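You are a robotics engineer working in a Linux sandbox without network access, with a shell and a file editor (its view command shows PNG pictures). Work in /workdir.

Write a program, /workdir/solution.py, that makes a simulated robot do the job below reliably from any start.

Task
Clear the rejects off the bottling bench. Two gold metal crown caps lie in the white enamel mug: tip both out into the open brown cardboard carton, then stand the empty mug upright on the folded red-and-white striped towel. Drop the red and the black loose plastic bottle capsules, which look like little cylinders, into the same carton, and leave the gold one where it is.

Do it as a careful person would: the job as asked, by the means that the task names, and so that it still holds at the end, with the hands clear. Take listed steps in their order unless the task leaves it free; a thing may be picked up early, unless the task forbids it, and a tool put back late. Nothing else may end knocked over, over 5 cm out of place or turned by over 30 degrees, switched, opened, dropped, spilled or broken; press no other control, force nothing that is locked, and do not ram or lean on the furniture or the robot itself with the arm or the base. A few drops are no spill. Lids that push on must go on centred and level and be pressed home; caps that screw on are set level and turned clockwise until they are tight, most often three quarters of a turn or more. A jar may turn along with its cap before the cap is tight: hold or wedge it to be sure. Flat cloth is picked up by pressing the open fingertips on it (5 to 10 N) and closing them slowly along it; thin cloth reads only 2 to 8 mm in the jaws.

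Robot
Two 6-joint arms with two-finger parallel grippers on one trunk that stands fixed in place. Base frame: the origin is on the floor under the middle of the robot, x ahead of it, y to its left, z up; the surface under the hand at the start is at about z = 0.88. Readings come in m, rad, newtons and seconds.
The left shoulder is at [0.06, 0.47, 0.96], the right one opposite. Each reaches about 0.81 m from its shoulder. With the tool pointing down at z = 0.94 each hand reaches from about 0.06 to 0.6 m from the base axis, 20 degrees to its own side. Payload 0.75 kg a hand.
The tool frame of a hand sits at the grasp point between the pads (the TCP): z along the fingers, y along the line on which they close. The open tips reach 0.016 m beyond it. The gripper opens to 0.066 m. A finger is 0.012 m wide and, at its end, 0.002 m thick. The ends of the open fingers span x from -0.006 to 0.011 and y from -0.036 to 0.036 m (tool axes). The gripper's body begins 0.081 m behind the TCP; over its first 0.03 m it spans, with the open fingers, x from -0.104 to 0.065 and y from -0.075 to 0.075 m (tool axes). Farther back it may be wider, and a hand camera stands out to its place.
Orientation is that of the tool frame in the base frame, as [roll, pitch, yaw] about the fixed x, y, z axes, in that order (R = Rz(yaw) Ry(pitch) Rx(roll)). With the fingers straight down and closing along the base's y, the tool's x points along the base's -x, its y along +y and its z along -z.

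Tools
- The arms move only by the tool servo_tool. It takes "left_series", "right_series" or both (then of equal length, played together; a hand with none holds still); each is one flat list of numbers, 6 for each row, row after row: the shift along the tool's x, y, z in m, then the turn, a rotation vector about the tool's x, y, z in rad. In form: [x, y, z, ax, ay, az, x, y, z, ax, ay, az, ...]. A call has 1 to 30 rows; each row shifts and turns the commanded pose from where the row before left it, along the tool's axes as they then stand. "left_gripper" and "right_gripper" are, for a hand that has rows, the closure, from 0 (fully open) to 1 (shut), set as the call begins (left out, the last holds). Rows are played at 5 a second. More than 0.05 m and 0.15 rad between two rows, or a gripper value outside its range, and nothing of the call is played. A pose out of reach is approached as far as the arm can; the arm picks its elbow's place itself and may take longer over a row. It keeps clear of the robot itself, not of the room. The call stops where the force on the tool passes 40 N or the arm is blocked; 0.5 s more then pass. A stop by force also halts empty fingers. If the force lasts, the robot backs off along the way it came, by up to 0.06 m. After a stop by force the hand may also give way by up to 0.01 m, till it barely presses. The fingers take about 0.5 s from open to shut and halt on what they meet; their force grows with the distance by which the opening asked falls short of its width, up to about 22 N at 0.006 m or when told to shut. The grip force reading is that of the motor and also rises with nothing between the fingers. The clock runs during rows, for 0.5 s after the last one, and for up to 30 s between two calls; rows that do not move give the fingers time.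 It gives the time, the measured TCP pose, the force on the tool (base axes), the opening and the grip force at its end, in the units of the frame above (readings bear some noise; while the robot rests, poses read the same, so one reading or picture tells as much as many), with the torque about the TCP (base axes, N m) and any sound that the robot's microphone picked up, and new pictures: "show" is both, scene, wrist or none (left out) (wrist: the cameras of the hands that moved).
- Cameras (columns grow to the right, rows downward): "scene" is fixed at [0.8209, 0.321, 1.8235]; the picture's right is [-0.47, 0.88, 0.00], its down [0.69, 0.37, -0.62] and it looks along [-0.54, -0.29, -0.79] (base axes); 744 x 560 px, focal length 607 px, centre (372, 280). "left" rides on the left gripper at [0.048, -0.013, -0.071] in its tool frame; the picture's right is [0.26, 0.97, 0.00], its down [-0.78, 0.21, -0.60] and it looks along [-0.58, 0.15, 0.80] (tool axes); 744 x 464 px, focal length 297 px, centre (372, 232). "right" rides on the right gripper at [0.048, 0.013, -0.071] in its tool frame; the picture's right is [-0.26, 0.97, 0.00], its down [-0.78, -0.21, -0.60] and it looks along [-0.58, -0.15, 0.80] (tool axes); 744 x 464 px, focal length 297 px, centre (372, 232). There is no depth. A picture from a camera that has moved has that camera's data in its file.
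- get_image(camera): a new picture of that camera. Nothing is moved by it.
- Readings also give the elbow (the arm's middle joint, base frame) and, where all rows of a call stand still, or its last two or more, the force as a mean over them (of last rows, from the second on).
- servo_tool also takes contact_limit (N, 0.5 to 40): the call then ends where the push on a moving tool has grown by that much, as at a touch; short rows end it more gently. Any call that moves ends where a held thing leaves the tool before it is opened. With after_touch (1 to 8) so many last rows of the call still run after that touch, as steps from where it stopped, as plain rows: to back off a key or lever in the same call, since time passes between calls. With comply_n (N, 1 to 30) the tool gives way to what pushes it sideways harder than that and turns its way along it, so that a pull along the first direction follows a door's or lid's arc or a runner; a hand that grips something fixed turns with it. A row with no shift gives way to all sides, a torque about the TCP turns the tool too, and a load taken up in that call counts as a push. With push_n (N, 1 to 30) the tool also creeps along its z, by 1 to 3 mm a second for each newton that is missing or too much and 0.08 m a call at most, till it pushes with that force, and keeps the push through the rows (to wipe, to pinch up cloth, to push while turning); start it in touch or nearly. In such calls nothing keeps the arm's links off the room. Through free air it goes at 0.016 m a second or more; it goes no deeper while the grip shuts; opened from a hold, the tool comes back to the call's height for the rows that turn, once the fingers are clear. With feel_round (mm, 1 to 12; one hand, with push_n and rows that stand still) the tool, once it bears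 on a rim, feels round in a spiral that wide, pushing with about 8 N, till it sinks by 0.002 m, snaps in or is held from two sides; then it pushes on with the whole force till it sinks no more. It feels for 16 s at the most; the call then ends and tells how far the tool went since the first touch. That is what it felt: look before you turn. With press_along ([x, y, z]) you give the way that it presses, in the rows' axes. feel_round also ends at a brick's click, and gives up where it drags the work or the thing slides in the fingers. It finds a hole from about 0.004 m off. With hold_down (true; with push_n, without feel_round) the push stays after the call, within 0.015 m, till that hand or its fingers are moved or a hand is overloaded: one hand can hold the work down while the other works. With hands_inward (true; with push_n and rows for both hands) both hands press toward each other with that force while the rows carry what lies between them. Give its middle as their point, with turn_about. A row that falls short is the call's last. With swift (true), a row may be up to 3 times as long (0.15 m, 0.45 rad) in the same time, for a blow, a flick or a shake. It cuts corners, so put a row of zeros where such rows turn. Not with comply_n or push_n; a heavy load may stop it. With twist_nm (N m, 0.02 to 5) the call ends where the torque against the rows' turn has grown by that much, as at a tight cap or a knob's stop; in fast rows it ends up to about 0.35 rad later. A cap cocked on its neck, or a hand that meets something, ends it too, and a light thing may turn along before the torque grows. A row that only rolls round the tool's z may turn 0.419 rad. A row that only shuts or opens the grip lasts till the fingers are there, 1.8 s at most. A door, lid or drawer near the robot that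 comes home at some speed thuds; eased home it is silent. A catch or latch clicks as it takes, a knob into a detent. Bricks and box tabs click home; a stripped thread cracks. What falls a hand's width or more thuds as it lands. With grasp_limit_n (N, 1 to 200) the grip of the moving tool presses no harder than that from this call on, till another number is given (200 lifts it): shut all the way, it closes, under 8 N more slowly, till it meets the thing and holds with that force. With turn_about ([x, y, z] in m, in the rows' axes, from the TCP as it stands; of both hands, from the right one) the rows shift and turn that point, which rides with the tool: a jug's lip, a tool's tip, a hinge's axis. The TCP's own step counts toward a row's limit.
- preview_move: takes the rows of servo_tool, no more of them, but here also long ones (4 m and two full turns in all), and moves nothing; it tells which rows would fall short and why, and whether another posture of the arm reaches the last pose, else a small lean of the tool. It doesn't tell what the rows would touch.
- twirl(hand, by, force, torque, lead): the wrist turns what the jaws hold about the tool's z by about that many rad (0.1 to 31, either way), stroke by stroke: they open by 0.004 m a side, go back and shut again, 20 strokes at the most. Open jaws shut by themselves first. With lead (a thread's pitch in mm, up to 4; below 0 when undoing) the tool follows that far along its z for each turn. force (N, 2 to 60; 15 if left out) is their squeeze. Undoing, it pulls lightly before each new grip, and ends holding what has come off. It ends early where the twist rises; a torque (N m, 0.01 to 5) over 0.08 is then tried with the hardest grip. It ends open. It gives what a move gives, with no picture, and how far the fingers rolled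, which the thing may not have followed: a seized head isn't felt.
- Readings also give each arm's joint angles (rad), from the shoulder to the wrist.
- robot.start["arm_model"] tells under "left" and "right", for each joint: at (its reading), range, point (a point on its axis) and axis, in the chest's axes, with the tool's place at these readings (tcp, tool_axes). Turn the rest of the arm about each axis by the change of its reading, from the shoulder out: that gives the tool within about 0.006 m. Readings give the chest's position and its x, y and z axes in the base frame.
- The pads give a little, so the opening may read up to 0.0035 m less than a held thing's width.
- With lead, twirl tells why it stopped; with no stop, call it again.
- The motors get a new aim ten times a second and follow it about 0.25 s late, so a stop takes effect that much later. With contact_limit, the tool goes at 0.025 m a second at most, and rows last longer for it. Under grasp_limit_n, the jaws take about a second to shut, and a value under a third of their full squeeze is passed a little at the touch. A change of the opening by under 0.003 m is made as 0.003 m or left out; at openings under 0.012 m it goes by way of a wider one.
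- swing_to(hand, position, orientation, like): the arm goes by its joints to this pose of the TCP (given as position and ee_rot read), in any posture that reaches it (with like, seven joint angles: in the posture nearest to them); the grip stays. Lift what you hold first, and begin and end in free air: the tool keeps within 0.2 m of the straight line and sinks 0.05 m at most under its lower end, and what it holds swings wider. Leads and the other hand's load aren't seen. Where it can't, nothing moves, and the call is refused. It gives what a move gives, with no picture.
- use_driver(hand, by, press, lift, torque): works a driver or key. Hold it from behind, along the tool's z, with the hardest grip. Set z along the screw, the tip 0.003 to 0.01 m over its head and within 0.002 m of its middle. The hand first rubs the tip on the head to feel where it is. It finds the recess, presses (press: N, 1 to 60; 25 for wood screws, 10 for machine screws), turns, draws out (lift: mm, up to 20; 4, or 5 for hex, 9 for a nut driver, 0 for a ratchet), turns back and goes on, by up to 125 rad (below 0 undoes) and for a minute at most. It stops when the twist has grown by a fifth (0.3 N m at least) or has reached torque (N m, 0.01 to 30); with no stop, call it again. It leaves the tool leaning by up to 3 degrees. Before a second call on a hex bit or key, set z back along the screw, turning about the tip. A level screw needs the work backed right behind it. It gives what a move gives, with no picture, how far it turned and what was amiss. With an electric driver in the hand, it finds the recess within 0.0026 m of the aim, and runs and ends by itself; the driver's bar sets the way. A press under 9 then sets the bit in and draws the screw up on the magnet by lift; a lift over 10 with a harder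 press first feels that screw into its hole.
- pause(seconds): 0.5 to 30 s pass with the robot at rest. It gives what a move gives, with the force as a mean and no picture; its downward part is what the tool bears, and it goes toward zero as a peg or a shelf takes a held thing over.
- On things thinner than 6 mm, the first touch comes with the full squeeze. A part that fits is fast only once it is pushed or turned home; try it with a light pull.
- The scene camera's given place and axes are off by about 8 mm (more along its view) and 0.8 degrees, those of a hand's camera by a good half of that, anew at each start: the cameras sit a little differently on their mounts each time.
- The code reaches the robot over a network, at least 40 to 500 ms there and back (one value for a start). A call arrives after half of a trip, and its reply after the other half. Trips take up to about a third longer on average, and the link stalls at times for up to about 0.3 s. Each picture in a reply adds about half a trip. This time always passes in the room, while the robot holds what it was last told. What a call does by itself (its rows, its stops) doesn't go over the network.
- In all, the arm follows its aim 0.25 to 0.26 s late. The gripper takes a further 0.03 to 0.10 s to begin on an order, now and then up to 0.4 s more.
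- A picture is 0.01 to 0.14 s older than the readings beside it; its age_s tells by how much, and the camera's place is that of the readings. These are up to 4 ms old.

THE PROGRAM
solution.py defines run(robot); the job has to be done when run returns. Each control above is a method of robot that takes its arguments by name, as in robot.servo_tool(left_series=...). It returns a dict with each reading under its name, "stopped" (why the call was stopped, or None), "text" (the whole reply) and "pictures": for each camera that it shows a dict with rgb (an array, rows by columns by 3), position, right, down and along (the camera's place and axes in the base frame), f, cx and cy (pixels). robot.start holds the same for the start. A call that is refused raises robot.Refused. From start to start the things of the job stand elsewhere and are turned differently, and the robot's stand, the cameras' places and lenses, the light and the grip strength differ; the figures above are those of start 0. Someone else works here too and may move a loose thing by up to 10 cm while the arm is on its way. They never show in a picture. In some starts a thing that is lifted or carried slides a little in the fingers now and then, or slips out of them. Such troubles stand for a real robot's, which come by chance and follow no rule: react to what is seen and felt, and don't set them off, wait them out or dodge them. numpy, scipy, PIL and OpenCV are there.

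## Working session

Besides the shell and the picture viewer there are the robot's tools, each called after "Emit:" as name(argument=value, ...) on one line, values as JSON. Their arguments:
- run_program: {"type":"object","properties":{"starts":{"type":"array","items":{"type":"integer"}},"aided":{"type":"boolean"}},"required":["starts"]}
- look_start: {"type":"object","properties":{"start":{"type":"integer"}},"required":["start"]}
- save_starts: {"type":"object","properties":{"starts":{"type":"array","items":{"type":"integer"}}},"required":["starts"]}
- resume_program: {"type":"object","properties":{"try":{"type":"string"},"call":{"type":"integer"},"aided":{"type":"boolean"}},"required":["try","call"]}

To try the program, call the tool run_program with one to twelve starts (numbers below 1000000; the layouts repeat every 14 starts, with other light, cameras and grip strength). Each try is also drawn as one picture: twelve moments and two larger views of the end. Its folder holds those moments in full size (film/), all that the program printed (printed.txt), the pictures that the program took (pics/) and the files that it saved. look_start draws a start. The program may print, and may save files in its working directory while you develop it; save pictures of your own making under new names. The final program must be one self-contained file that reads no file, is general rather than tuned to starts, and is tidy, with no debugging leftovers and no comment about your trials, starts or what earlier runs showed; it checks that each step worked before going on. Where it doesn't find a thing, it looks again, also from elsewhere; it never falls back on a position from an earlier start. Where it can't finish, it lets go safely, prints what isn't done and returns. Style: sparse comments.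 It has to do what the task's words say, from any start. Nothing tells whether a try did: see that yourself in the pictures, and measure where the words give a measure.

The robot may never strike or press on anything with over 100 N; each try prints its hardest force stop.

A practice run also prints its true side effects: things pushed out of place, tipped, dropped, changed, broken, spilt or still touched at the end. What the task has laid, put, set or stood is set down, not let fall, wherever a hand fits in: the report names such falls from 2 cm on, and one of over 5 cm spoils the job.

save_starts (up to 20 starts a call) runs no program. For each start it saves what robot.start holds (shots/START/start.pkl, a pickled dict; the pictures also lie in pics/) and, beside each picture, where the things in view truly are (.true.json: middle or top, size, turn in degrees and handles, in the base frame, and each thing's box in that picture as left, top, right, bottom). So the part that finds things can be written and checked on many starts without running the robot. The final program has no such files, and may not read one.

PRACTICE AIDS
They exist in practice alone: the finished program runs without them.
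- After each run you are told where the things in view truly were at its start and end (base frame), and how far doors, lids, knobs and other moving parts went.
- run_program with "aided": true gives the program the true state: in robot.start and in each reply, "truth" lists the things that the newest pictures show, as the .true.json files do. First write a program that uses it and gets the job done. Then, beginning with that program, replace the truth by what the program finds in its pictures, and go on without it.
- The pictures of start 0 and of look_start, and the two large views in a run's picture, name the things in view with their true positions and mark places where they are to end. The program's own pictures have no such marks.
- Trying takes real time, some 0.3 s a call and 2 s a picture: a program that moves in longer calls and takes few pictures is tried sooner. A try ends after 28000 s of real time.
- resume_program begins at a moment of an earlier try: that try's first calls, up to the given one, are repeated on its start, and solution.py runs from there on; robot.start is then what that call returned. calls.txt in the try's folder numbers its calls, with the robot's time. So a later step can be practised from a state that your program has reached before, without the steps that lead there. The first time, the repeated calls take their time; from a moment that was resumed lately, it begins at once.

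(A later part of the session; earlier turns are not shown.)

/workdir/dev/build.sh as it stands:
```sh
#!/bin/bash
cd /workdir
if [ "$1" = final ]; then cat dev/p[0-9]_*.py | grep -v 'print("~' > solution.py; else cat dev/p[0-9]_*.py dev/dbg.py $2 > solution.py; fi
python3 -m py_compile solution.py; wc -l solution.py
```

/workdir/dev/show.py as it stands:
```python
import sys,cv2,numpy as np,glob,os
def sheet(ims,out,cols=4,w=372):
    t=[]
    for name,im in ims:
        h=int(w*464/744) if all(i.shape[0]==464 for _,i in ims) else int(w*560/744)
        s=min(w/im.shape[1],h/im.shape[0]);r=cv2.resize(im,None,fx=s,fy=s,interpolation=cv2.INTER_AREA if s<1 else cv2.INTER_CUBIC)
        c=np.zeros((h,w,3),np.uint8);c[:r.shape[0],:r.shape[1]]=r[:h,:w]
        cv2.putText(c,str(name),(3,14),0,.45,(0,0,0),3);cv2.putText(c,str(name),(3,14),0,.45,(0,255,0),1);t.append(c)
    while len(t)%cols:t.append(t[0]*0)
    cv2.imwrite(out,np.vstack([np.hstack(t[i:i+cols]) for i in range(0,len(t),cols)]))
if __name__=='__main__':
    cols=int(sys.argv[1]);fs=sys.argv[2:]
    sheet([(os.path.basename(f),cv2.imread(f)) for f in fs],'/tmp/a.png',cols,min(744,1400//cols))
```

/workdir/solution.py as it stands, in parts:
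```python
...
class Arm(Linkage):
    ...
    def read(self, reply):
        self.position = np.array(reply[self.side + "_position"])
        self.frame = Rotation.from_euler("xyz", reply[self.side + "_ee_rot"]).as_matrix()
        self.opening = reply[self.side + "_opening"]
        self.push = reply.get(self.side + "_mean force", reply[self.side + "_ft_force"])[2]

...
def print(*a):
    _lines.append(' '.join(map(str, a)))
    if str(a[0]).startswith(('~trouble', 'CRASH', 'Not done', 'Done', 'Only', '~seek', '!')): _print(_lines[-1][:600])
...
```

```bash
cd /workdir; dev/build.sh final; awk 'length>120{print FNR": "length}' solution.py; grep -n -E "print\(|open\(|pickle|truth|import |~[a-z]+\"" solution.py | cut -c1-130; tail -5 solution.py; python3 - <<'E'
import ast,re
s=open('/workdir/solution.py').read(); t=ast.parse(s)
names=[n.name for n in ast.walk(t) if isinstance(n,(ast.FunctionDef,ast.ClassDef))]+[x.id for n in t.body if isinstance(n,ast.Assign) for tt in n.targets for x in ast.walk(tt) if isinstance(x,ast.Name)]
print('unused',[n for n in names if len(re.findall(r'\b'+n+r'\b',s))<2])
for f in ast.walk(t):
    if isinstance(f,ast.FunctionDef):
        st={x.id for x in ast.walk(f) if isinstance(x,ast.Name) and isinstance(x.ctx,ast.Store)}|{a.arg for a in f.args.args}
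        ld={x.id for x in ast.walk(f) if isinstance(x,ast.Name) and isinstance(x.ctx,ast.Load)}
        if st-ld-{'_','self'}: print(f.name,st-ld-{'_'})
E
cp solution.py dev/final_a.py
```

```text
1393 solution.py
7:from collections import Counter, namedtuple
8:from contextlib import suppress
9:from itertools import chain, product
10:from operator import attrgetter
12:import cv2
13:import numpy as np
14:from scipy import ndimage
15:from scipy.optimize import least_squares
16:from scipy.spatial.transform import Rotation
1298:        print("Only one cap is in sight in the carton; the other may be hidden there.")
1389:        print("\n".join(f"Not done: {name} ({trouble})." for name, trouble in results if trouble) or "Done.")
        print("\n".join(f"Not done: {name} ({trouble})." for name, trouble in results if trouble) or "Done.")


def run(robot):
    Job(robot).run()
unused []
```

Emit:
run_program(starts=[2000,2001,2002,2003,2004,2005,2006,2007,2008,2009,2010,2011])

```text
start 2000: the program ran to its end; ended at 226 s after 127 calls; force stops 0; side effects: none; picture: runs/028_start2000/film.png
truly, at the start (base frame, m): enamel mug middle [0.45, -0.214, 0.92], turned -90.0 degrees; empty waste carton middle [0.392, -0.034, 0.935], turned 175.0 degrees; crown cap middle [0.45, -0.182, 0.887], turned -90.0 degrees; folded tea towel middle [0.453, -0.526, 0.888], turned 60.0 degrees; shrink capsule middle [0.424, 0.376, 0.905], turned 54.0 degrees; shrink capsule middle [0.5, 0.35, 0.905], turned 2.0 degrees; corked bottle middle [0.64, 0.531, 1.03], turned -90.0 degrees; shrink capsule middle [0.64, 0.371, 0.905], turned -90.0 degrees; wooden box lid middle [0.64, -0.549, 0.885], turned -90.0 degrees; new cork middle [0.632, 0.636, 0.908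], turned -34.0 degrees; corked bottle middle [0.625, 0.201, 1.03], turned -90.0 degrees
truly, at the end (base frame, m): enamel mug middle [0.448, -0.529, 0.937], turned -166.0 degrees; empty waste carton middle [0.392, -0.034, 0.935], turned 175.0 degrees; crown cap middle [0.393, -0.026, 0.887], turned -145.0 degrees; folded tea towel middle [0.453, -0.526, 0.888], turned 60.0 degrees; shrink capsule middle [0.365, -0.072, 0.902], turned -36.0 degrees; shrink capsule middle [0.45, -0.034, 0.906], turned -81.0 degrees; corked bottle middle [0.64, 0.531, 1.03], turned -90.0 degrees
truly, parts that move: cloths drawer slides from 0 (shut) to 315 (open) mm: 0 at the start, 0 to 0 on the way, 0 at the end; ribbon drawer slides from 0 (shut) to 315 (open) mm: 0 at the start, 0 to 0 on the way, 0 at the end; sprung label roller slides from 0 (shut) to 22 (open) mm: -0 at the start, -0 to -0 on the way, -0 at the end; labeller roller arm turns from 0 (shut) to 52 (open) degrees: 0 at the start, 0 to 0 on the way, 0 at the end
Done.

start 2001: the program ran to its end; ended at 212 s after 111 calls; force stops 0; side effects: none; picture: runs/028_start2001/film.png
truly, at the start (base frame, m): enamel mug middle [0.4, -0.082, 0.92], turned -90.0 degrees; empty waste carton middle [0.434, 0.136, 0.935], turned 91.0 degrees; crown cap middle [0.4, -0.05, 0.887], turned -90.0 degrees; folded tea towel middle [0.343, -0.386, 0.888], turned 37.0 degrees; shrink capsule middle [0.4, 0.363, 0.905], turned -53.0 degrees; shrink capsule middle [0.37, 0.486, 0.905], turned -49.0 degrees; corked bottle middle [0.575, 0.333, 1.03], turned -90.0 degrees; shrink capsule middle [0.59, 0.503, 0.905], turned -90.0 degrees; corked bottle middle [0.59, 0.663, 1.03], turned -90.0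 degrees; wooden box lid middle [0.59, -0.417, 0.885], turned -90.0 degrees
truly, at the end (base frame, m): enamel mug middle [0.326, -0.393, 0.937], turned -144.0 degrees; empty waste carton middle [0.434, 0.136, 0.935], turned 91.0 degrees; crown cap middle [0.475, 0.091, 0.887], turned 29.0 degrees; crown cap middle [0.368, 0.174, 0.887], turned 151.0 degrees; folded tea towel middle [0.343, -0.386, 0.888], turned 37.0 degrees; shrink capsule middle [0.427, 0.128, 0.909], turned -68.0 degrees; shrink capsule middle [0.445, 0.093, 0.912], turned -98.0 degrees; corked bottle middle [0.59, 0.663, 1.03], turned -90.0 degrees; corked bottle middle [0.575, 0.333, 1.03], turned -90.0 degrees; wooden box lid middle [0.58, -0.727, 0.905], turned -89.0 degrees; wooden box lid middle [0.58, -0.727, 0.895], turned -91.0 degrees; wooden box lid middle [0.58, -0.727, 0.885], turned -89.0 degrees; stoppers drawer middle [0.445, -0.59, 0.745], slid to 0.0 (shut 0.0, open 0.315); wooden box lid middle [0.59, -0.417, 0.885], turned -90.0 degrees
truly, parts that move: stoppers drawer slides from 0 (shut) to 315 (open) mm: 0 at the start, 0 to 0 on the way, 0 at the end; sprung label roller slides from 0 (shut) to 22 (open) mm: -0 at the start, -0 to -0 on the way, -0 at the end; labeller roller arm turns from 0 (shut) to 52 (open) degrees: 0 at the start, 0 to 0 on the way, 0 at the end; bottle labeller crank turns from 0 (shut) to 360 (open) degrees: 0 at the start, 0 to 0 on the way, 0 at the end; labeller turntable turns from 0 (shut) to 360 (open) degrees: 0 at the start, 0 to 0 on the way, 0 at the end; corks drawer slides from 0 (shut) to 315 (open) mm: 0 at the start, 0 to 0 on the way, 0 at the end
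Done.

start 2002: the program ran to its end; ended at 187 s after 111 calls; force stops 0; side effects: none; picture: runs/028_start2002/film.png
truly, at the start (base frame, m): enamel mug middle [0.339, -0.165, 0.92], turned -90.0 degrees; empty waste carton middle [0.338, 0.059, 0.935], turned -177.0 degrees; crown cap middle [0.339, -0.133, 0.887], turned -90.0 degrees; folded tea towel middle [0.328, -0.448, 0.888], turned -17.0 degrees; shrink capsule middle [0.277, 0.397, 0.905], turned 156.0 degrees; shrink capsule middle [0.444, 0.337, 0.905], turned -2.0 degrees; corked bottle middle [0.529, 0.58, 1.03], turned -90.0 degrees; shrink capsule middle [0.529, 0.42, 0.905], turned -90.0 degrees; corked bottle middle [0.514, 0.25, 1.03], turned -90.0 degrees; wooden box lid middle [0.529, -0.5, 0.885], turned -90.0 degrees; new cork middle [0.521, 0.685, 0.908], turned -34.0 degrees; juice bottle middle [0.529, -0.17, 0.995], turned -90.0 degrees; new cork middle [0.521, 0.73, 0.908], turned -87.0 degrees; new cork middle [0.577, 0.685, 0.908], turned 125.0 degrees
truly, at the end (base frame, m): enamel mug middle [0.306, -0.446, 0.937], turned -154.0 degrees; empty waste carton middle [0.338, 0.059, 0.935], turned -177.0 degrees; crown cap middle [0.24, 0.088, 0.887], turned 32.0 degrees; crown cap middle [0.367, -0.002, 0.887], turned 149.0 degrees; folded tea towel middle [0.328, -0.448, 0.888], turned -17.0 degrees; shrink capsule middle [0.339, 0.066, 0.909], turned 120.0 degrees; shrink capsule middle [0.27, 0.103, 0.902], turned 36.0 degrees; corked bottle middle [0.529, 0.58, 1.03], turned -90.0 degrees; wooden box lid middle [0.529, -0.5, 0.885], turned -90.0 degrees; cork tray middle [0.549, 0.73, 0.891], turned -90.0 degrees; wooden box lid middle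 [0.519, -0.81, 0.905], turned -89.0 degrees; wooden box lid middle [0.519, -0.81, 0.895], turned -91.0 degrees; wooden box lid middle [0.519, -0.81, 0.885], turned -89.0 degrees; house wine bottle middle [0.519, 0.88, 1.03], turned -90.0 degrees; corked bottle middle [0.514, 0.25, 1.03], turned -90.0 degrees; stoppers drawer middle [0.445, -0.64, 0.745], slid to 0.0 (shut 0.0, open 0.315)
truly, parts that move: cloths drawer slides from 0 (shut) to 315 (open) mm: 0 at the start, 0 to 0 on the way, 0 at the end; stoppers drawer slides from 0 (shut) to 315 (open) mm: 0 at the start, 0 to 0 on the way, 0 at the end; ribbon drawer slides from 0 (shut) to 315 (open) mm: 0 at the start, 0 to 0 on the way, 0 at the end; corks drawer slides from 0 (shut) to 315 (open) mm: 0 at the start, 0 to 0 on the way, 0 at the end; sprung label roller slides from 0 (shut) to 22 (open) mm: -0 at the start, -0 to -0 on the way, -0 at the end; labeller roller arm turns from 0 (shut) to 52 (open) degrees: 0 at the start, 0 to 0 on the way, 0 at the end
Done.

start 2003: the program ran to its end; ended at 175 s after 108 calls; force stops 0; side effects: none; picture: runs/028_start2003/film.png
truly, at the start (base frame, m): enamel mug middle [0.4, -0.174, 0.92], turned -90.0 degrees; empty waste carton middle [0.354, 0.087, 0.935], turned 173.0 degrees; crown cap middle [0.4, -0.176, 0.887], turned -90.0 degrees; folded tea towel middle [0.36, -0.433, 0.888], turned 34.0 degrees; shrink capsule middle [0.371, 0.227, 0.905], turned 157.0 degrees; shrink capsule middle [0.496, 0.37, 0.905], turned 108.0 degrees; corked bottle middle [0.59, 0.571, 1.03], turned -90.0 degrees; shrink capsule middle [0.59, 0.411, 0.905], turned -90.0 degrees; corked bottle middle [0.575, 0.241, 1.03],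 turned -90.0 degrees; wooden box lid middle [0.59, -0.509, 0.885], turned -90.0 degrees; new cork middle [0.582, 0.676, 0.908], turned -34.0 degrees
truly, at the end (base frame, m): enamel mug middle [0.353, -0.435, 0.937], turned -147.0 degrees; empty waste carton middle [0.354, 0.087, 0.935], turned 173.0 degrees; crown cap middle [0.38, 0.017, 0.887], turned 65.0 degrees; crown cap middle [0.352, 0.036, 0.887], turned -27.0 degrees; folded tea towel middle [0.36, -0.433, 0.888], turned 34.0 degrees; shrink capsule middle [0.389, 0.127, 0.902], turned 0.0 degrees; shrink capsule middle [0.339, 0.13, 0.902], turned 17.0 degrees; corked bottle middle [0.59, 0.571, 1.03], turned -90.0 degrees; wooden box lid middle [0.59, -0.509, 0.885], turned -90.0 degrees; shrink capsule middle [0.59, 0.411, 0.905], turned -90.0 degrees; stoppers drawer middle [0.445, -0.69, 0.745], slid to 0.0 (shut 0.0, open 0.315)
truly, parts that move: corks drawer slides from 0 (shut) to 315 (open) mm: 0 at the start, 0 to 0 on the way, 0 at the end; stoppers drawer slides from 0 (shut) to 315 (open) mm: 0 at the start, 0 to 0 on the way, 0 at the end; ribbon drawer slides from 0 (shut) to 315 (open) mm: 0 at the start, 0 to 0 on the way, 0 at the end; sprung label roller slides from 0 (shut) to 22 (open) mm: -0 at the start, -0 to -0 on the way, -0 at the end; labeller roller arm turns from 0 (shut) to 52 (open) degrees: 0 at the start, 0 to 0 on the way, 0 at the end; capsule shrinker power switch turns from 0 (shut) to 70 (open) degrees: 0 at the start, 0 to 0 on the way, 0 at the end
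Done.

start 2004: the program ran to its end; ended at 215 s after 111 calls; force stops 0; side effects: none; picture: runs/028_start2004/film.png
truly, at the start (base frame, m): enamel mug middle [0.383, -0.165, 0.92], turned -90.0 degrees; empty waste carton middle [0.394, 0.025, 0.935], turned 176.0 degrees; crown cap middle [0.383, -0.167, 0.887], turned -90.0 degrees; folded tea towel middle [0.39, -0.468, 0.888], turned 176.0 degrees; shrink capsule middle [0.352, 0.327, 0.905], turned 123.0 degrees; shrink capsule middle [0.417, 0.249, 0.905], turned -9.0 degrees; corked bottle middle [0.573, 0.58, 1.03], turned -90.0 degrees; shrink capsule middle [0.573, 0.42, 0.905], turned -90.0 degrees; corked bottle middle [0.558, 0.25, 1.03], turned -90.0 degrees; wooden box lid middle [0.573, -0.5, 0.885], turned -90.0 degrees; new cork middle [0.565, 0.685, 0.908], turned -34.0 degrees; juice bottle middle [0.573, -0.17, 0.995], turned -90.0 degrees
truly, at the end (base frame, m): enamel mug middle [0.373, -0.465, 0.937], turned -157.0 degrees; empty waste carton middle [0.394, 0.025, 0.935], turned 177.0 degrees; crown cap middle [0.393, -0.043, 0.897], turned -62.0 degrees; crown cap middle [0.322, 0.094, 0.887], turned 77.0 degrees; folded tea towel middle [0.39, -0.468, 0.888], turned 176.0 degrees; shrink capsule middle [0.401, 0.013, 0.909], turned 104.0 degrees; shrink capsule middle [0.308, 0.03, 0.902], turned -124.0 degrees; corked bottle middle [0.573, 0.58, 1.03], turned -90.0 degrees; wooden box lid middle [0.573, -0.5, 0.885], turned -90.0 degrees; shrink capsule middle [0.573, 0.42, 0.905], turned -90.0 degrees; wooden box lid middle [0.563, -0.81, 0.905], turned -89.0 degrees; wooden box lid middle [0.563, -0.81, 0.895], turned -91.0 degrees
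truly, parts that move: cloths drawer slides from 0 (shut) to 315 (open) mm: 0 at the start, 0 to 0 on the way, 0 at the end; stoppers drawer slides from 0 (shut) to 315 (open) mm: 0 at the start, 0 to 0 on the way, 0 at the end; ribbon drawer slides from 0 (shut) to 315 (open) mm: 0 at the start, 0 to 0 on the way, 0 at the end; sprung label roller slides from 0 (shut) to 22 (open) mm: -0 at the start, -0 to -0 on the way, -0 at the end
Done.

start 2005: the program ran to its end; ended at 219 s after 125 calls; force stops 0; side effects: none; picture: runs/028_start2005/film.png
truly, at the start (base frame, m): enamel mug middle [0.4, -0.183, 0.92], turned -90.0 degrees; empty waste carton middle [0.52, 0.069, 0.935], turned 168.0 degrees; crown cap middle [0.4, -0.151, 0.887], turned -90.0 degrees; crown cap middle [0.4, -0.185, 0.887], turned -90.0 degrees; folded tea towel middle [0.346, -0.461, 0.888], turned 41.0 degrees; shrink capsule middle [0.378, 0.236, 0.905], turned -104.0 degrees; shrink capsule middle [0.41, 0.321, 0.905], turned 47.0 degrees; corked bottle middle [0.59, 0.562, 1.03], turned -90.0 degrees; shrink capsule middle [0.59, 0.402, 0.905], turned -90.0 degrees; wooden box lid middle [0.59, -0.518, 0.885], turned -90.0 degrees; corked bottle middle [0.575, 0.232, 1.03], turned -90.0 degrees; new cork middle [0.582, 0.667, 0.908], turned -34.0 degrees; new cork middle [0.582, 0.712, 0.908], turned -87.0 degrees; juice bottle middle [0.59, -0.188, 0.995], turned -90.0 degrees
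truly, at the end (base frame, m): enamel mug middle [0.331, -0.453, 0.937], turned -155.0 degrees; empty waste carton middle [0.52, 0.069, 0.935], turned 168.0 degrees; crown cap middle [0.535, 0.019, 0.887], turned 165.0 degrees; crown cap middle [0.418, 0.062, 0.887], turned -98.0 degrees; folded tea towel middle [0.346, -0.461, 0.888], turned 41.0 degrees; shrink capsule middle [0.477, 0.069, 0.909], turned -149.0 degrees; shrink capsule middle [0.565, 0.061, 0.902], turned -126.0 degrees; corked bottle middle [0.59, 0.562, 1.03], turned -90.0 degrees; wooden box lid middle [0.59, -0.518, 0.885], turned -90.0 degrees; shrink capsule middle [0.59, 0.402, 0.905], turned -90.0 degrees; stoppers drawer middle [0.445, -0.69, 0.745], slid to 0.0 (shut 0.0, open 0.315)
truly, parts that move: stoppers drawer slides from 0 (shut) to 315 (open) mm: 0 at the start, 0 to 0 on the way, 0 at the end; labeller roller arm turns from 0 (shut) to 52 (open) degrees: 0 at the start, 0 to 0 on the way, 0 at the end; corks drawer slides from 0 (shut) to 315 (open) mm: 0 at the start, 0 to 0 on the way, 0 at the end; sprung label roller slides from 0 (shut) to 22 (open) mm: -0 at the start, -0 to -0 on the way, -0 at the end; bottle labeller crank turns from 0 (shut) to 360 (open) degrees: 0 at the start, 0 to 0 on the way, 0 at the end; labeller turntable turns from 0 (shut) to 360 (open) degrees: 0 at the start, 0 to 0 on the way, 0 at the end
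Done.

start 2006: the program ran to its end; ended at 177 s after 100 calls; force stops 0; side effects: none; picture: runs/028_start2006/film.png
truly, at the start (base frame, m): enamel mug middle [0.45, -0.171, 0.92], turned -90.0 degrees; empty waste carton middle [0.365, 0.07, 0.935], turned 86.0 degrees; crown cap middle [0.45, -0.139, 0.887], turned -90.0 degrees; crown cap middle [0.45, -0.173, 0.887], turned -90.0 degrees; folded tea towel middle [0.446, -0.424, 0.888], turned -151.0 degrees; shrink capsule middle [0.387, 0.257, 0.905], turned -52.0 degrees; shrink capsule middle [0.5, 0.428, 0.905], turned 145.0 degrees; corked bottle middle [0.64, 0.574, 1.03], turned -90.0 degrees; shrink capsule middle [0.64, 0.414, 0.905], turned -90.0 degrees; corked bottle middle [0.625, 0.244, 1.03], turned -90.0 degrees; wooden box lid middle [0.64, -0.506, 0.885], turned -90.0 degrees
truly, at the end (base frame, m): enamel mug middle [0.438, -0.435, 0.937], turned -145.0 degrees; empty waste carton middle [0.365, 0.07, 0.935], turned 86.0 degrees; crown cap middle [0.425, -0.015, 0.887], turned 106.0 degrees; crown cap middle [0.312, 0.072, 0.887], turned 143.0 degrees; folded tea towel middle [0.446, -0.424, 0.888], turned -151.0 degrees; shrink capsule middle [0.359, 0.076, 0.909], turned -46.0 degrees; shrink capsule middle [0.346, 0.158, 0.902], turned 22.0 degrees; corked bottle middle [0.64, 0.574, 1.03], turned -90.0 degrees; stoppers drawer middle [0.495, -0.59, 0.745], slid to 0.0 (shut 0.0, open 0.315)
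truly, parts that move: stoppers drawer slides from 0 (shut) to 315 (open) mm: 0 at the start, 0 to 0 on the way, 0 at the end; sprung label roller slides from 0 (shut) to 22 (open) mm: -0 at the start, -0 to -0 on the way, -0 at the end; labeller roller arm turns from 0 (shut) to 52 (open) degrees: 0 at the start, 0 to 0 on the way, 0 at the end
Done.

start 2007: the program ran to its end; ended at 177 s after 105 calls; force stops 0; side effects: none; picture: runs/028_start2007/film.png
truly, at the start (base frame, m): enamel mug middle [0.512, -0.215, 0.92], turned -90.0 degrees; empty waste carton middle [0.445, 0.067, 0.935], turned -19.0 degrees; crown cap middle [0.512, -0.217, 0.887], turned -90.0 degrees; folded tea towel middle [0.485, -0.454, 0.888], turned 95.0 degrees; shrink capsule middle [0.508, 0.335, 0.905], turned -14.0 degrees; shrink capsule middle [0.542, 0.257, 0.905], turned -162.0 degrees; corked bottle middle [0.702, 0.53, 1.03], turned -90.0 degrees
truly, at the end (base frame, m): enamel mug middle [0.473, -0.452, 0.937], turned -148.0 degrees; empty waste carton middle [0.445, 0.067, 0.935], turned -19.0 degrees; crown cap middle [0.512, -0.019, 0.887], turned -74.0 degrees; crown cap middle [0.356, 0.117, 0.887], turned 152.0 degrees; folded tea towel middle [0.485, -0.454, 0.888], turned 95.0 degrees; shrink capsule middle [0.448, 0.071, 0.909], turned -28.0 degrees; shrink capsule middle [0.484, 0.053, 0.909], turned -166.0 degrees
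truly, parts that move: cloths drawer slides from 0 (shut) to 315 (open) mm: 0 at the start, 0 to 0 on the way, 0 at the end; bottle labeller crank turns from 0 (shut) to 360 (open) degrees: 0 at the start, 0 to 0 on the way, 0 at the end; ribbon drawer slides from 0 (shut) to 315 (open) mm: 0 at the start, 0 to 0 on the way, 0 at the end; sprung label roller slides from 0 (shut) to 22 (open) mm: -0 at the start, -0 to -0 on the way, -0 at the end; labeller roller arm turns from 0 (shut) to 52 (open) degrees: 0 at the start, 0 to 0 on the way, 0 at the end; labeller turntable turns from 0 (shut) to 360 (open) degrees: 0 at the start, 0 to 0 on the way, 0 at the end
Done.

start 2008: the program ran to its end; ended at 216 s after 117 calls; force stops 0; side effects: none; picture: runs/028_start2008/film.png
truly, at the start (base frame, m): enamel mug middle [0.458, -0.115, 0.92], turned -90.0 degrees; empty waste carton middle [0.372, 0.158, 0.935], turned 135.0 degrees; crown cap middle [0.458, -0.083, 0.887], turned -90.0 degrees; crown cap middle [0.458, -0.117, 0.887], turned -90.0 degrees; folded tea towel middle [0.399, -0.411, 0.888], turned -44.0 degrees; shrink capsule middle [0.421, 0.415, 0.905], turned -143.0 degrees; shrink capsule middle [0.473, 0.349, 0.905], turned -104.0 degrees; corked bottle middle [0.633, 0.3, 1.03], turned -90.0 degrees; corked bottle middle [0.648, 0.63, 1.03], turned -90.0 degrees; shrink capsule middle [0.648, 0.47, 0.905], turned -90.0 degrees; wooden box lid middle [0.648, -0.45, 0.885], turned -90.0 degrees
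truly, at the end (base frame, m): enamel mug middle [0.382, -0.416, 0.937], turned -143.0 degrees; empty waste carton middle [0.372, 0.158, 0.935], turned 135.0 degrees; crown cap middle [0.289, 0.18, 0.887], turned -154.0 degrees; crown cap middle [0.383, 0.151, 0.887], turned -73.0 degrees; folded tea towel middle [0.399, -0.411, 0.888], turned -44.0 degrees; shrink capsule middle [0.32, 0.152, 0.902], turned -93.0 degrees; shrink capsule middle [0.366, 0.146, 0.913], turned -95.0 degrees; stoppers drawer middle [0.445, -0.59, 0.745], slid to 0.0 (shut 0.0, open 0.315)
truly, parts that move: stoppers drawer slides from 0 (shut) to 315 (open) mm: 0 at the start, 0 to 0 on the way, 0 at the end; bottle labeller crank turns from 0 (shut) to 360 (open) degrees: 0 at the start, 0 to 0 on the way, 0 at the end; sprung label roller slides from 0 (shut) to 22 (open) mm: -0 at the start, -0 to -0 on the way, -0 at the end; labeller roller arm turns from 0 (shut) to 52 (open) degrees: 0 at the start, 0 to 0 on the way, 0 at the end; labeller turntable turns from 0 (shut) to 360 (open) degrees: 0 at the start, 0 to 0 on the way, 0 at the end
Done.

start 2009: the program ran to its end; ended at 179 s after 109 calls; force stops 0; side effects: none; picture: runs/028_start2009/film.png
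truly, at the start (base frame, m): enamel mug middle [0.349, -0.165, 0.92], turned -90.0 degrees; empty waste carton middle [0.329, 0.086, 0.935], turned 80.0 degrees; crown cap middle [0.349, -0.133, 0.887], turned -90.0 degrees; folded tea towel middle [0.341, -0.502, 0.888], turned -66.0 degrees; shrink capsule middle [0.338, 0.419, 0.905], turned -95.0 degrees; shrink capsule middle [0.387, 0.309, 0.905], turned 158.0 degrees; corked bottle middle [0.539, 0.58, 1.03], turned -90.0 degrees; shrink capsule middle [0.539, 0.42, 0.905], turned -90.0 degrees; corked bottle middle [0.524, 0.25, 1.03], turned -90.0 degrees; wooden box lid middle [0.539, -0.5, 0.885], turned -90.0 degrees; new cork middle [0.531, 0.685, 0.908], turned -34.0 degrees; juice bottle middle [0.539, -0.17, 0.995], turned -90.0 degrees; new cork middle [0.587, 0.685, 0.908], turned 125.0 degrees
truly, at the end (base frame, m): enamel mug middle [0.327, -0.509, 0.937], turned -170.0 degrees; empty waste carton middle [0.329, 0.086, 0.935], turned 80.0 degrees; crown cap middle [0.369, 0.073, 0.887], turned 23.0 degrees; crown cap middle [0.272, 0.034, 0.887], turned -79.0 degrees; folded tea towel middle [0.341, -0.502, 0.888], turned -66.0 degrees; shrink capsule middle [0.298, 0.116, 0.902], turned -139.0 degrees; shrink capsule middle [0.31, -0.008, 0.902], turned 70.0 degrees; corked bottle middle [0.539, 0.58, 1.03], turned -90.0 degrees; wooden box lid middle [0.539, -0.5, 0.885], turned -90.0 degrees; shrink capsule middle [0.539, 0.42, 0.905], turned -90.0 degrees; new cork middle [0.587, 0.685, 0.908], turned 125.0 degrees; cork tray middle [0.559, 0.73, 0.891], turned -90.0 degrees; wooden box lid middle [0.529, -0.81, 0.905], turned -89.0 degrees; new cork middle [0.587, 0.73, 0.908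], turned -9.0 degrees; wooden box lid middle [0.529, -0.81, 0.895], turned -91.0 degrees; house wine bottle middle [0.529, 0.88, 1.03], turned -90.0 degrees
truly, parts that move: stoppers drawer slides from 0 (shut) to 315 (open) mm: 0 at the start, 0 to 0 on the way, 0 at the end; sprung label roller slides from 0 (shut) to 22 (open) mm: -0 at the start, -0 to -0 on the way, -0 at the end
Done.

start 2010: the program ran to its end; ended at 227 s after 110 calls; force stops 0; side effects: none; picture: runs/028_start2010/film.png
truly, at the start (base frame, m): enamel mug middle [0.4, -0.242, 0.92], turned -90.0 degrees; empty waste carton middle [0.361, 0.012, 0.935], turned 95.0 degrees; crown cap middle [0.4, -0.21, 0.887], turned -90.0 degrees; crown cap middle [0.4, -0.244, 0.887], turned -90.0 degrees; folded tea towel middle [0.366, -0.46, 0.888], turned 60.0 degrees; shrink capsule middle [0.445, 0.197, 0.905], turned 171.0 degrees; shrink capsule middle [0.367, 0.238, 0.905], turned 99.0 degrees; corked bottle middle [0.59, 0.503, 1.03], turned -90.0 degrees; new cork middle [0.582, 0.608, 0.908], turned -34.0 degrees; shrink capsule middle [0.59, 0.343, 0.905], turned -90.0 degrees; juice bottle middle [0.59, -0.247, 0.995], turned -90.0 degrees; wooden box lid middle [0.59, -0.577, 0.885], turned -90.0 degrees; new cork middle [0.582, 0.653, 0.908], turned -87.0 degrees; corked bottle middle [0.575, 0.173, 1.03], turned -90.0 degrees; new cork middle [0.582, 0.698, 0.908], turned -140.0 degrees; new cork middle [0.638, 0.608, 0.908], turned 125.0 degrees
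truly, at the end (base frame, m): enamel mug middle [0.354, -0.464, 0.937], turned -150.0 degrees; empty waste carton middle [0.361, 0.012, 0.935], turned 95.0 degrees; crown cap middle [0.412, -0.024, 0.887], turned -80.0 degrees; crown cap middle [0.358, 0.006, 0.887], turned -90.0 degrees; folded tea towel middle [0.366, -0.46, 0.888], turned 60.0 degrees; shrink capsule middle [0.355, -0.042, 0.902], turned 176.0 degrees; shrink capsule middle [0.307, 0.033, 0.902], turned 66.0 degrees; corked bottle middle [0.59, 0.503, 1.03], turned -90.0 degrees; wooden box lid middle [0.59, -0.577, 0.885], turned -90.0 degrees; stoppers drawer middle [0.445, -0.64, 0.745], slid to 0.0 (shut 0.0, open 0.315)
truly, parts that move: stoppers drawer slides from 0 (shut) to 315 (open) mm: 0 at the start, 0 to 0 on the way, 0 at the end; ribbon drawer slides from 0 (shut) to 315 (open) mm: 0 at the start, 0 to 0 on the way, 0 at the end; sprung label roller slides from 0 (shut) to 22 (open) mm: -0 at the start, -0 to -0 on the way, -0 at the end; labeller roller arm turns from 0 (shut) to 52 (open) degrees: 0 at the start, 0 to 0 on the way, 0 at the end; labeller turntable turns from 0 (shut) to 360 (open) degrees: 0 at the start, 0 to 0 on the way, 0 at the end
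Done.

start 2011: the program ran to its end; ended at 248 s after 118 calls; force stops 0; side effects: none; picture: runs/028_start2011/film.png
truly, at the start (base frame, m): enamel mug middle [0.45, -0.271, 0.92], turned -90.0 degrees; empty waste carton middle [0.428, -0.042, 0.935], turned 83.0 degrees; crown cap middle [0.45, -0.239, 0.887], turned -90.0 degrees; crown cap middle [0.45, -0.273, 0.887], turned -90.0 degrees; folded tea towel middle [0.452, -0.556, 0.888], turned 140.0 degrees; shrink capsule middle [0.475, 0.28, 0.905], turned -34.0 degrees; shrink capsule middle [0.535, 0.266, 0.905], turned -78.0 degrees; corked bottle middle [0.64, 0.474, 1.03], turned -90.0 degrees; new cork middle [0.632, 0.579, 0.908], turned -34.0 degrees; juice bottle middle [0.64, -0.276, 0.995], turned -90.0 degrees; new cork middle [0.632, 0.624, 0.908], turned -87.0 degrees; shrink capsule middle [0.64, 0.314, 0.905], turned -90.0 degrees
truly, at the end (base frame, m): enamel mug middle [0.438, -0.557, 0.937], turned -166.0 degrees; empty waste carton middle [0.428, -0.042, 0.935], turned 83.0 degrees; crown cap middle [0.482, -0.1, 0.887], turned 153.0 degrees; crown cap middle [0.416, -0.106, 0.887], turned 78.0 degrees; folded tea towel middle [0.452, -0.556, 0.888], turned 140.0 degrees; shrink capsule middle [0.431, -0.026, 0.909], turned -58.0 degrees; shrink capsule middle [0.474, -0.091, 0.909], turned -141.0 degrees; corked bottle middle [0.64, 0.474, 1.03], turned -90.0 degrees; new cork middle [0.632, 0.624, 0.908], turned -87.0 degrees
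truly, parts that move: cloths drawer slides from 0 (shut) to 315 (open) mm: 0 at the start, 0 to 0 on the way, 0 at the end; ribbon drawer slides from 0 (shut) to 315 (open) mm: 0 at the start, 0 to 0 on the way, 0 at the end; sprung label roller slides from 0 (shut) to 22 (open) mm: -0 at the start, -0 to -0 on the way, -0 at the end; labeller roller arm turns from 0 (shut) to 52 (open) degrees: 0 at the start, 0 to 0 on the way, 0 at the end; bottle labeller crank turns from 0 (shut) to 360 (open) degrees: 0 at the start, 0 to 0 on the way, 0 at the end; labeller turntable turns from 0 (shut) to 360 (open) degrees: 0 at the start, 0 to 0 on the way, 0 at the end
Done.
```

```bash
cd /workdir; ls runs/028_start2000; grep -m3 -n grasp_limit runs/028_start2000/calls.txt | cut -c1-260; head -4 runs/028_start2000/calls.txt | cut -c1-200; for d in runs/028_*; do echo $d $(grep -c "" $d/calls.txt) $(grep -c -i -E "stop|thud|left the tool" $d/calls.txt); done | tr '\n' ';'; L=$(ls runs/028_start2000/pics/*_left.png); python3 dev/show.py 3 $(echo "$L" | sed -n '2p') $(echo "$L" | tail -1) $(ls runs/028_start2000/film/* | tail -1)
```

```text
calls.txt
film
film.png
pics
printed.txt
solution.py
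1 0.2 s get_image
2 4.1 s servo_tool
3 6.2 s servo_tool
4 6.4 s get_image
runs/028_start2000 127 0;runs/028_start2001 111 0;runs/028_start2002 111 0;runs/028_start2003 108 0;runs/028_start2004 111 0;runs/028_start2005 125 0;runs/028_start2006 100 0;runs/028_start2007 105 0;runs/028_start2008 117 0;runs/028_start2009 109 0;runs/028_start2010 110 0;runs/028_start2011 118 0;
```

View /tmp/a.png

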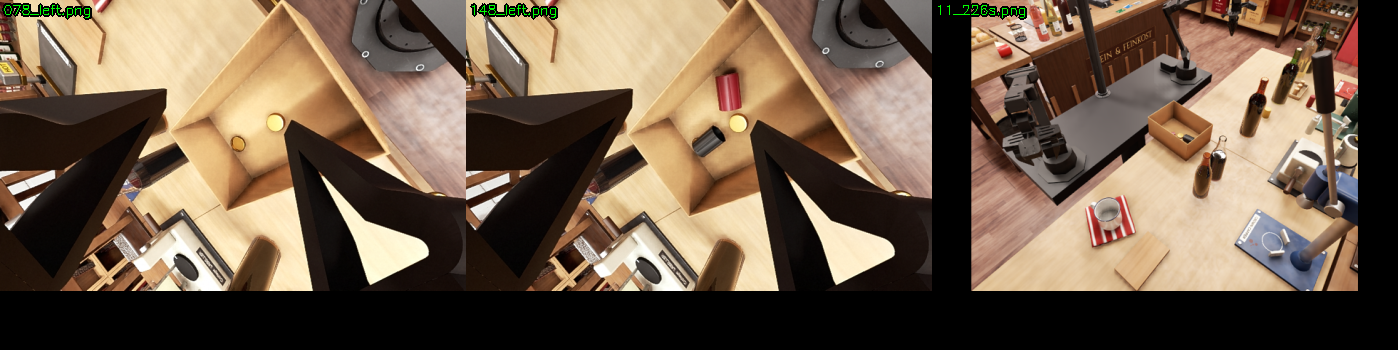

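```bash
cd /workdir; for d in runs/028_*; do echo -n "${d: -4}: R$(ls $d/pics/*_right.png | wc -l) L$(ls $d/pics/*_left.png | wc -l); "; done; echo; python3 dev/show.py 6 $(ls runs/028_start2000/pics/*_right.png | tail -n +2 | head -18)
```

```text
2000: R10 L12; 2001: R10 L13; 2002: R10 L12; 2003: R10 L12; 2004: R10 L13; 2005: R11 L12; 2006: R10 L12; 2007: R10 L12; 2008: R10 L12; 2009: R10 L12; 2010: R10 L12; 2011: R10 L15; 
```

View /tmp/a.png

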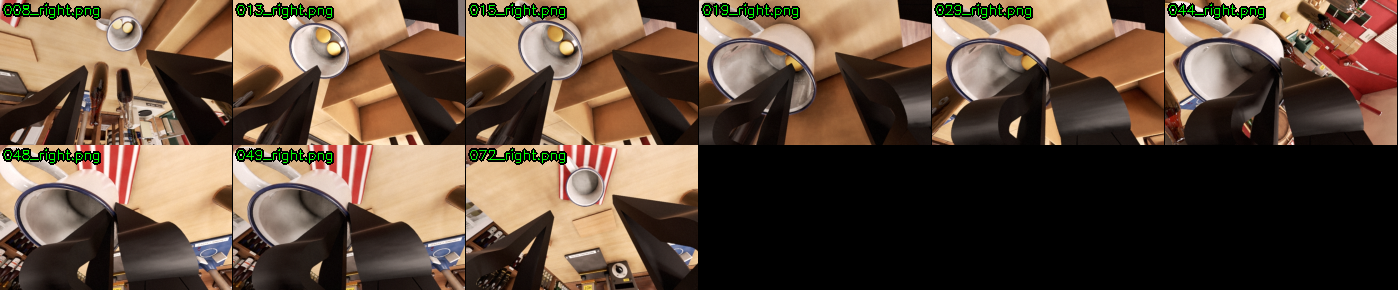

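```bash
cd /workdir; python3 dev/show.py 7 $(ls runs/028_start2011/pics/*_left.png | tail -n +2)
```

```text
(no output)
```

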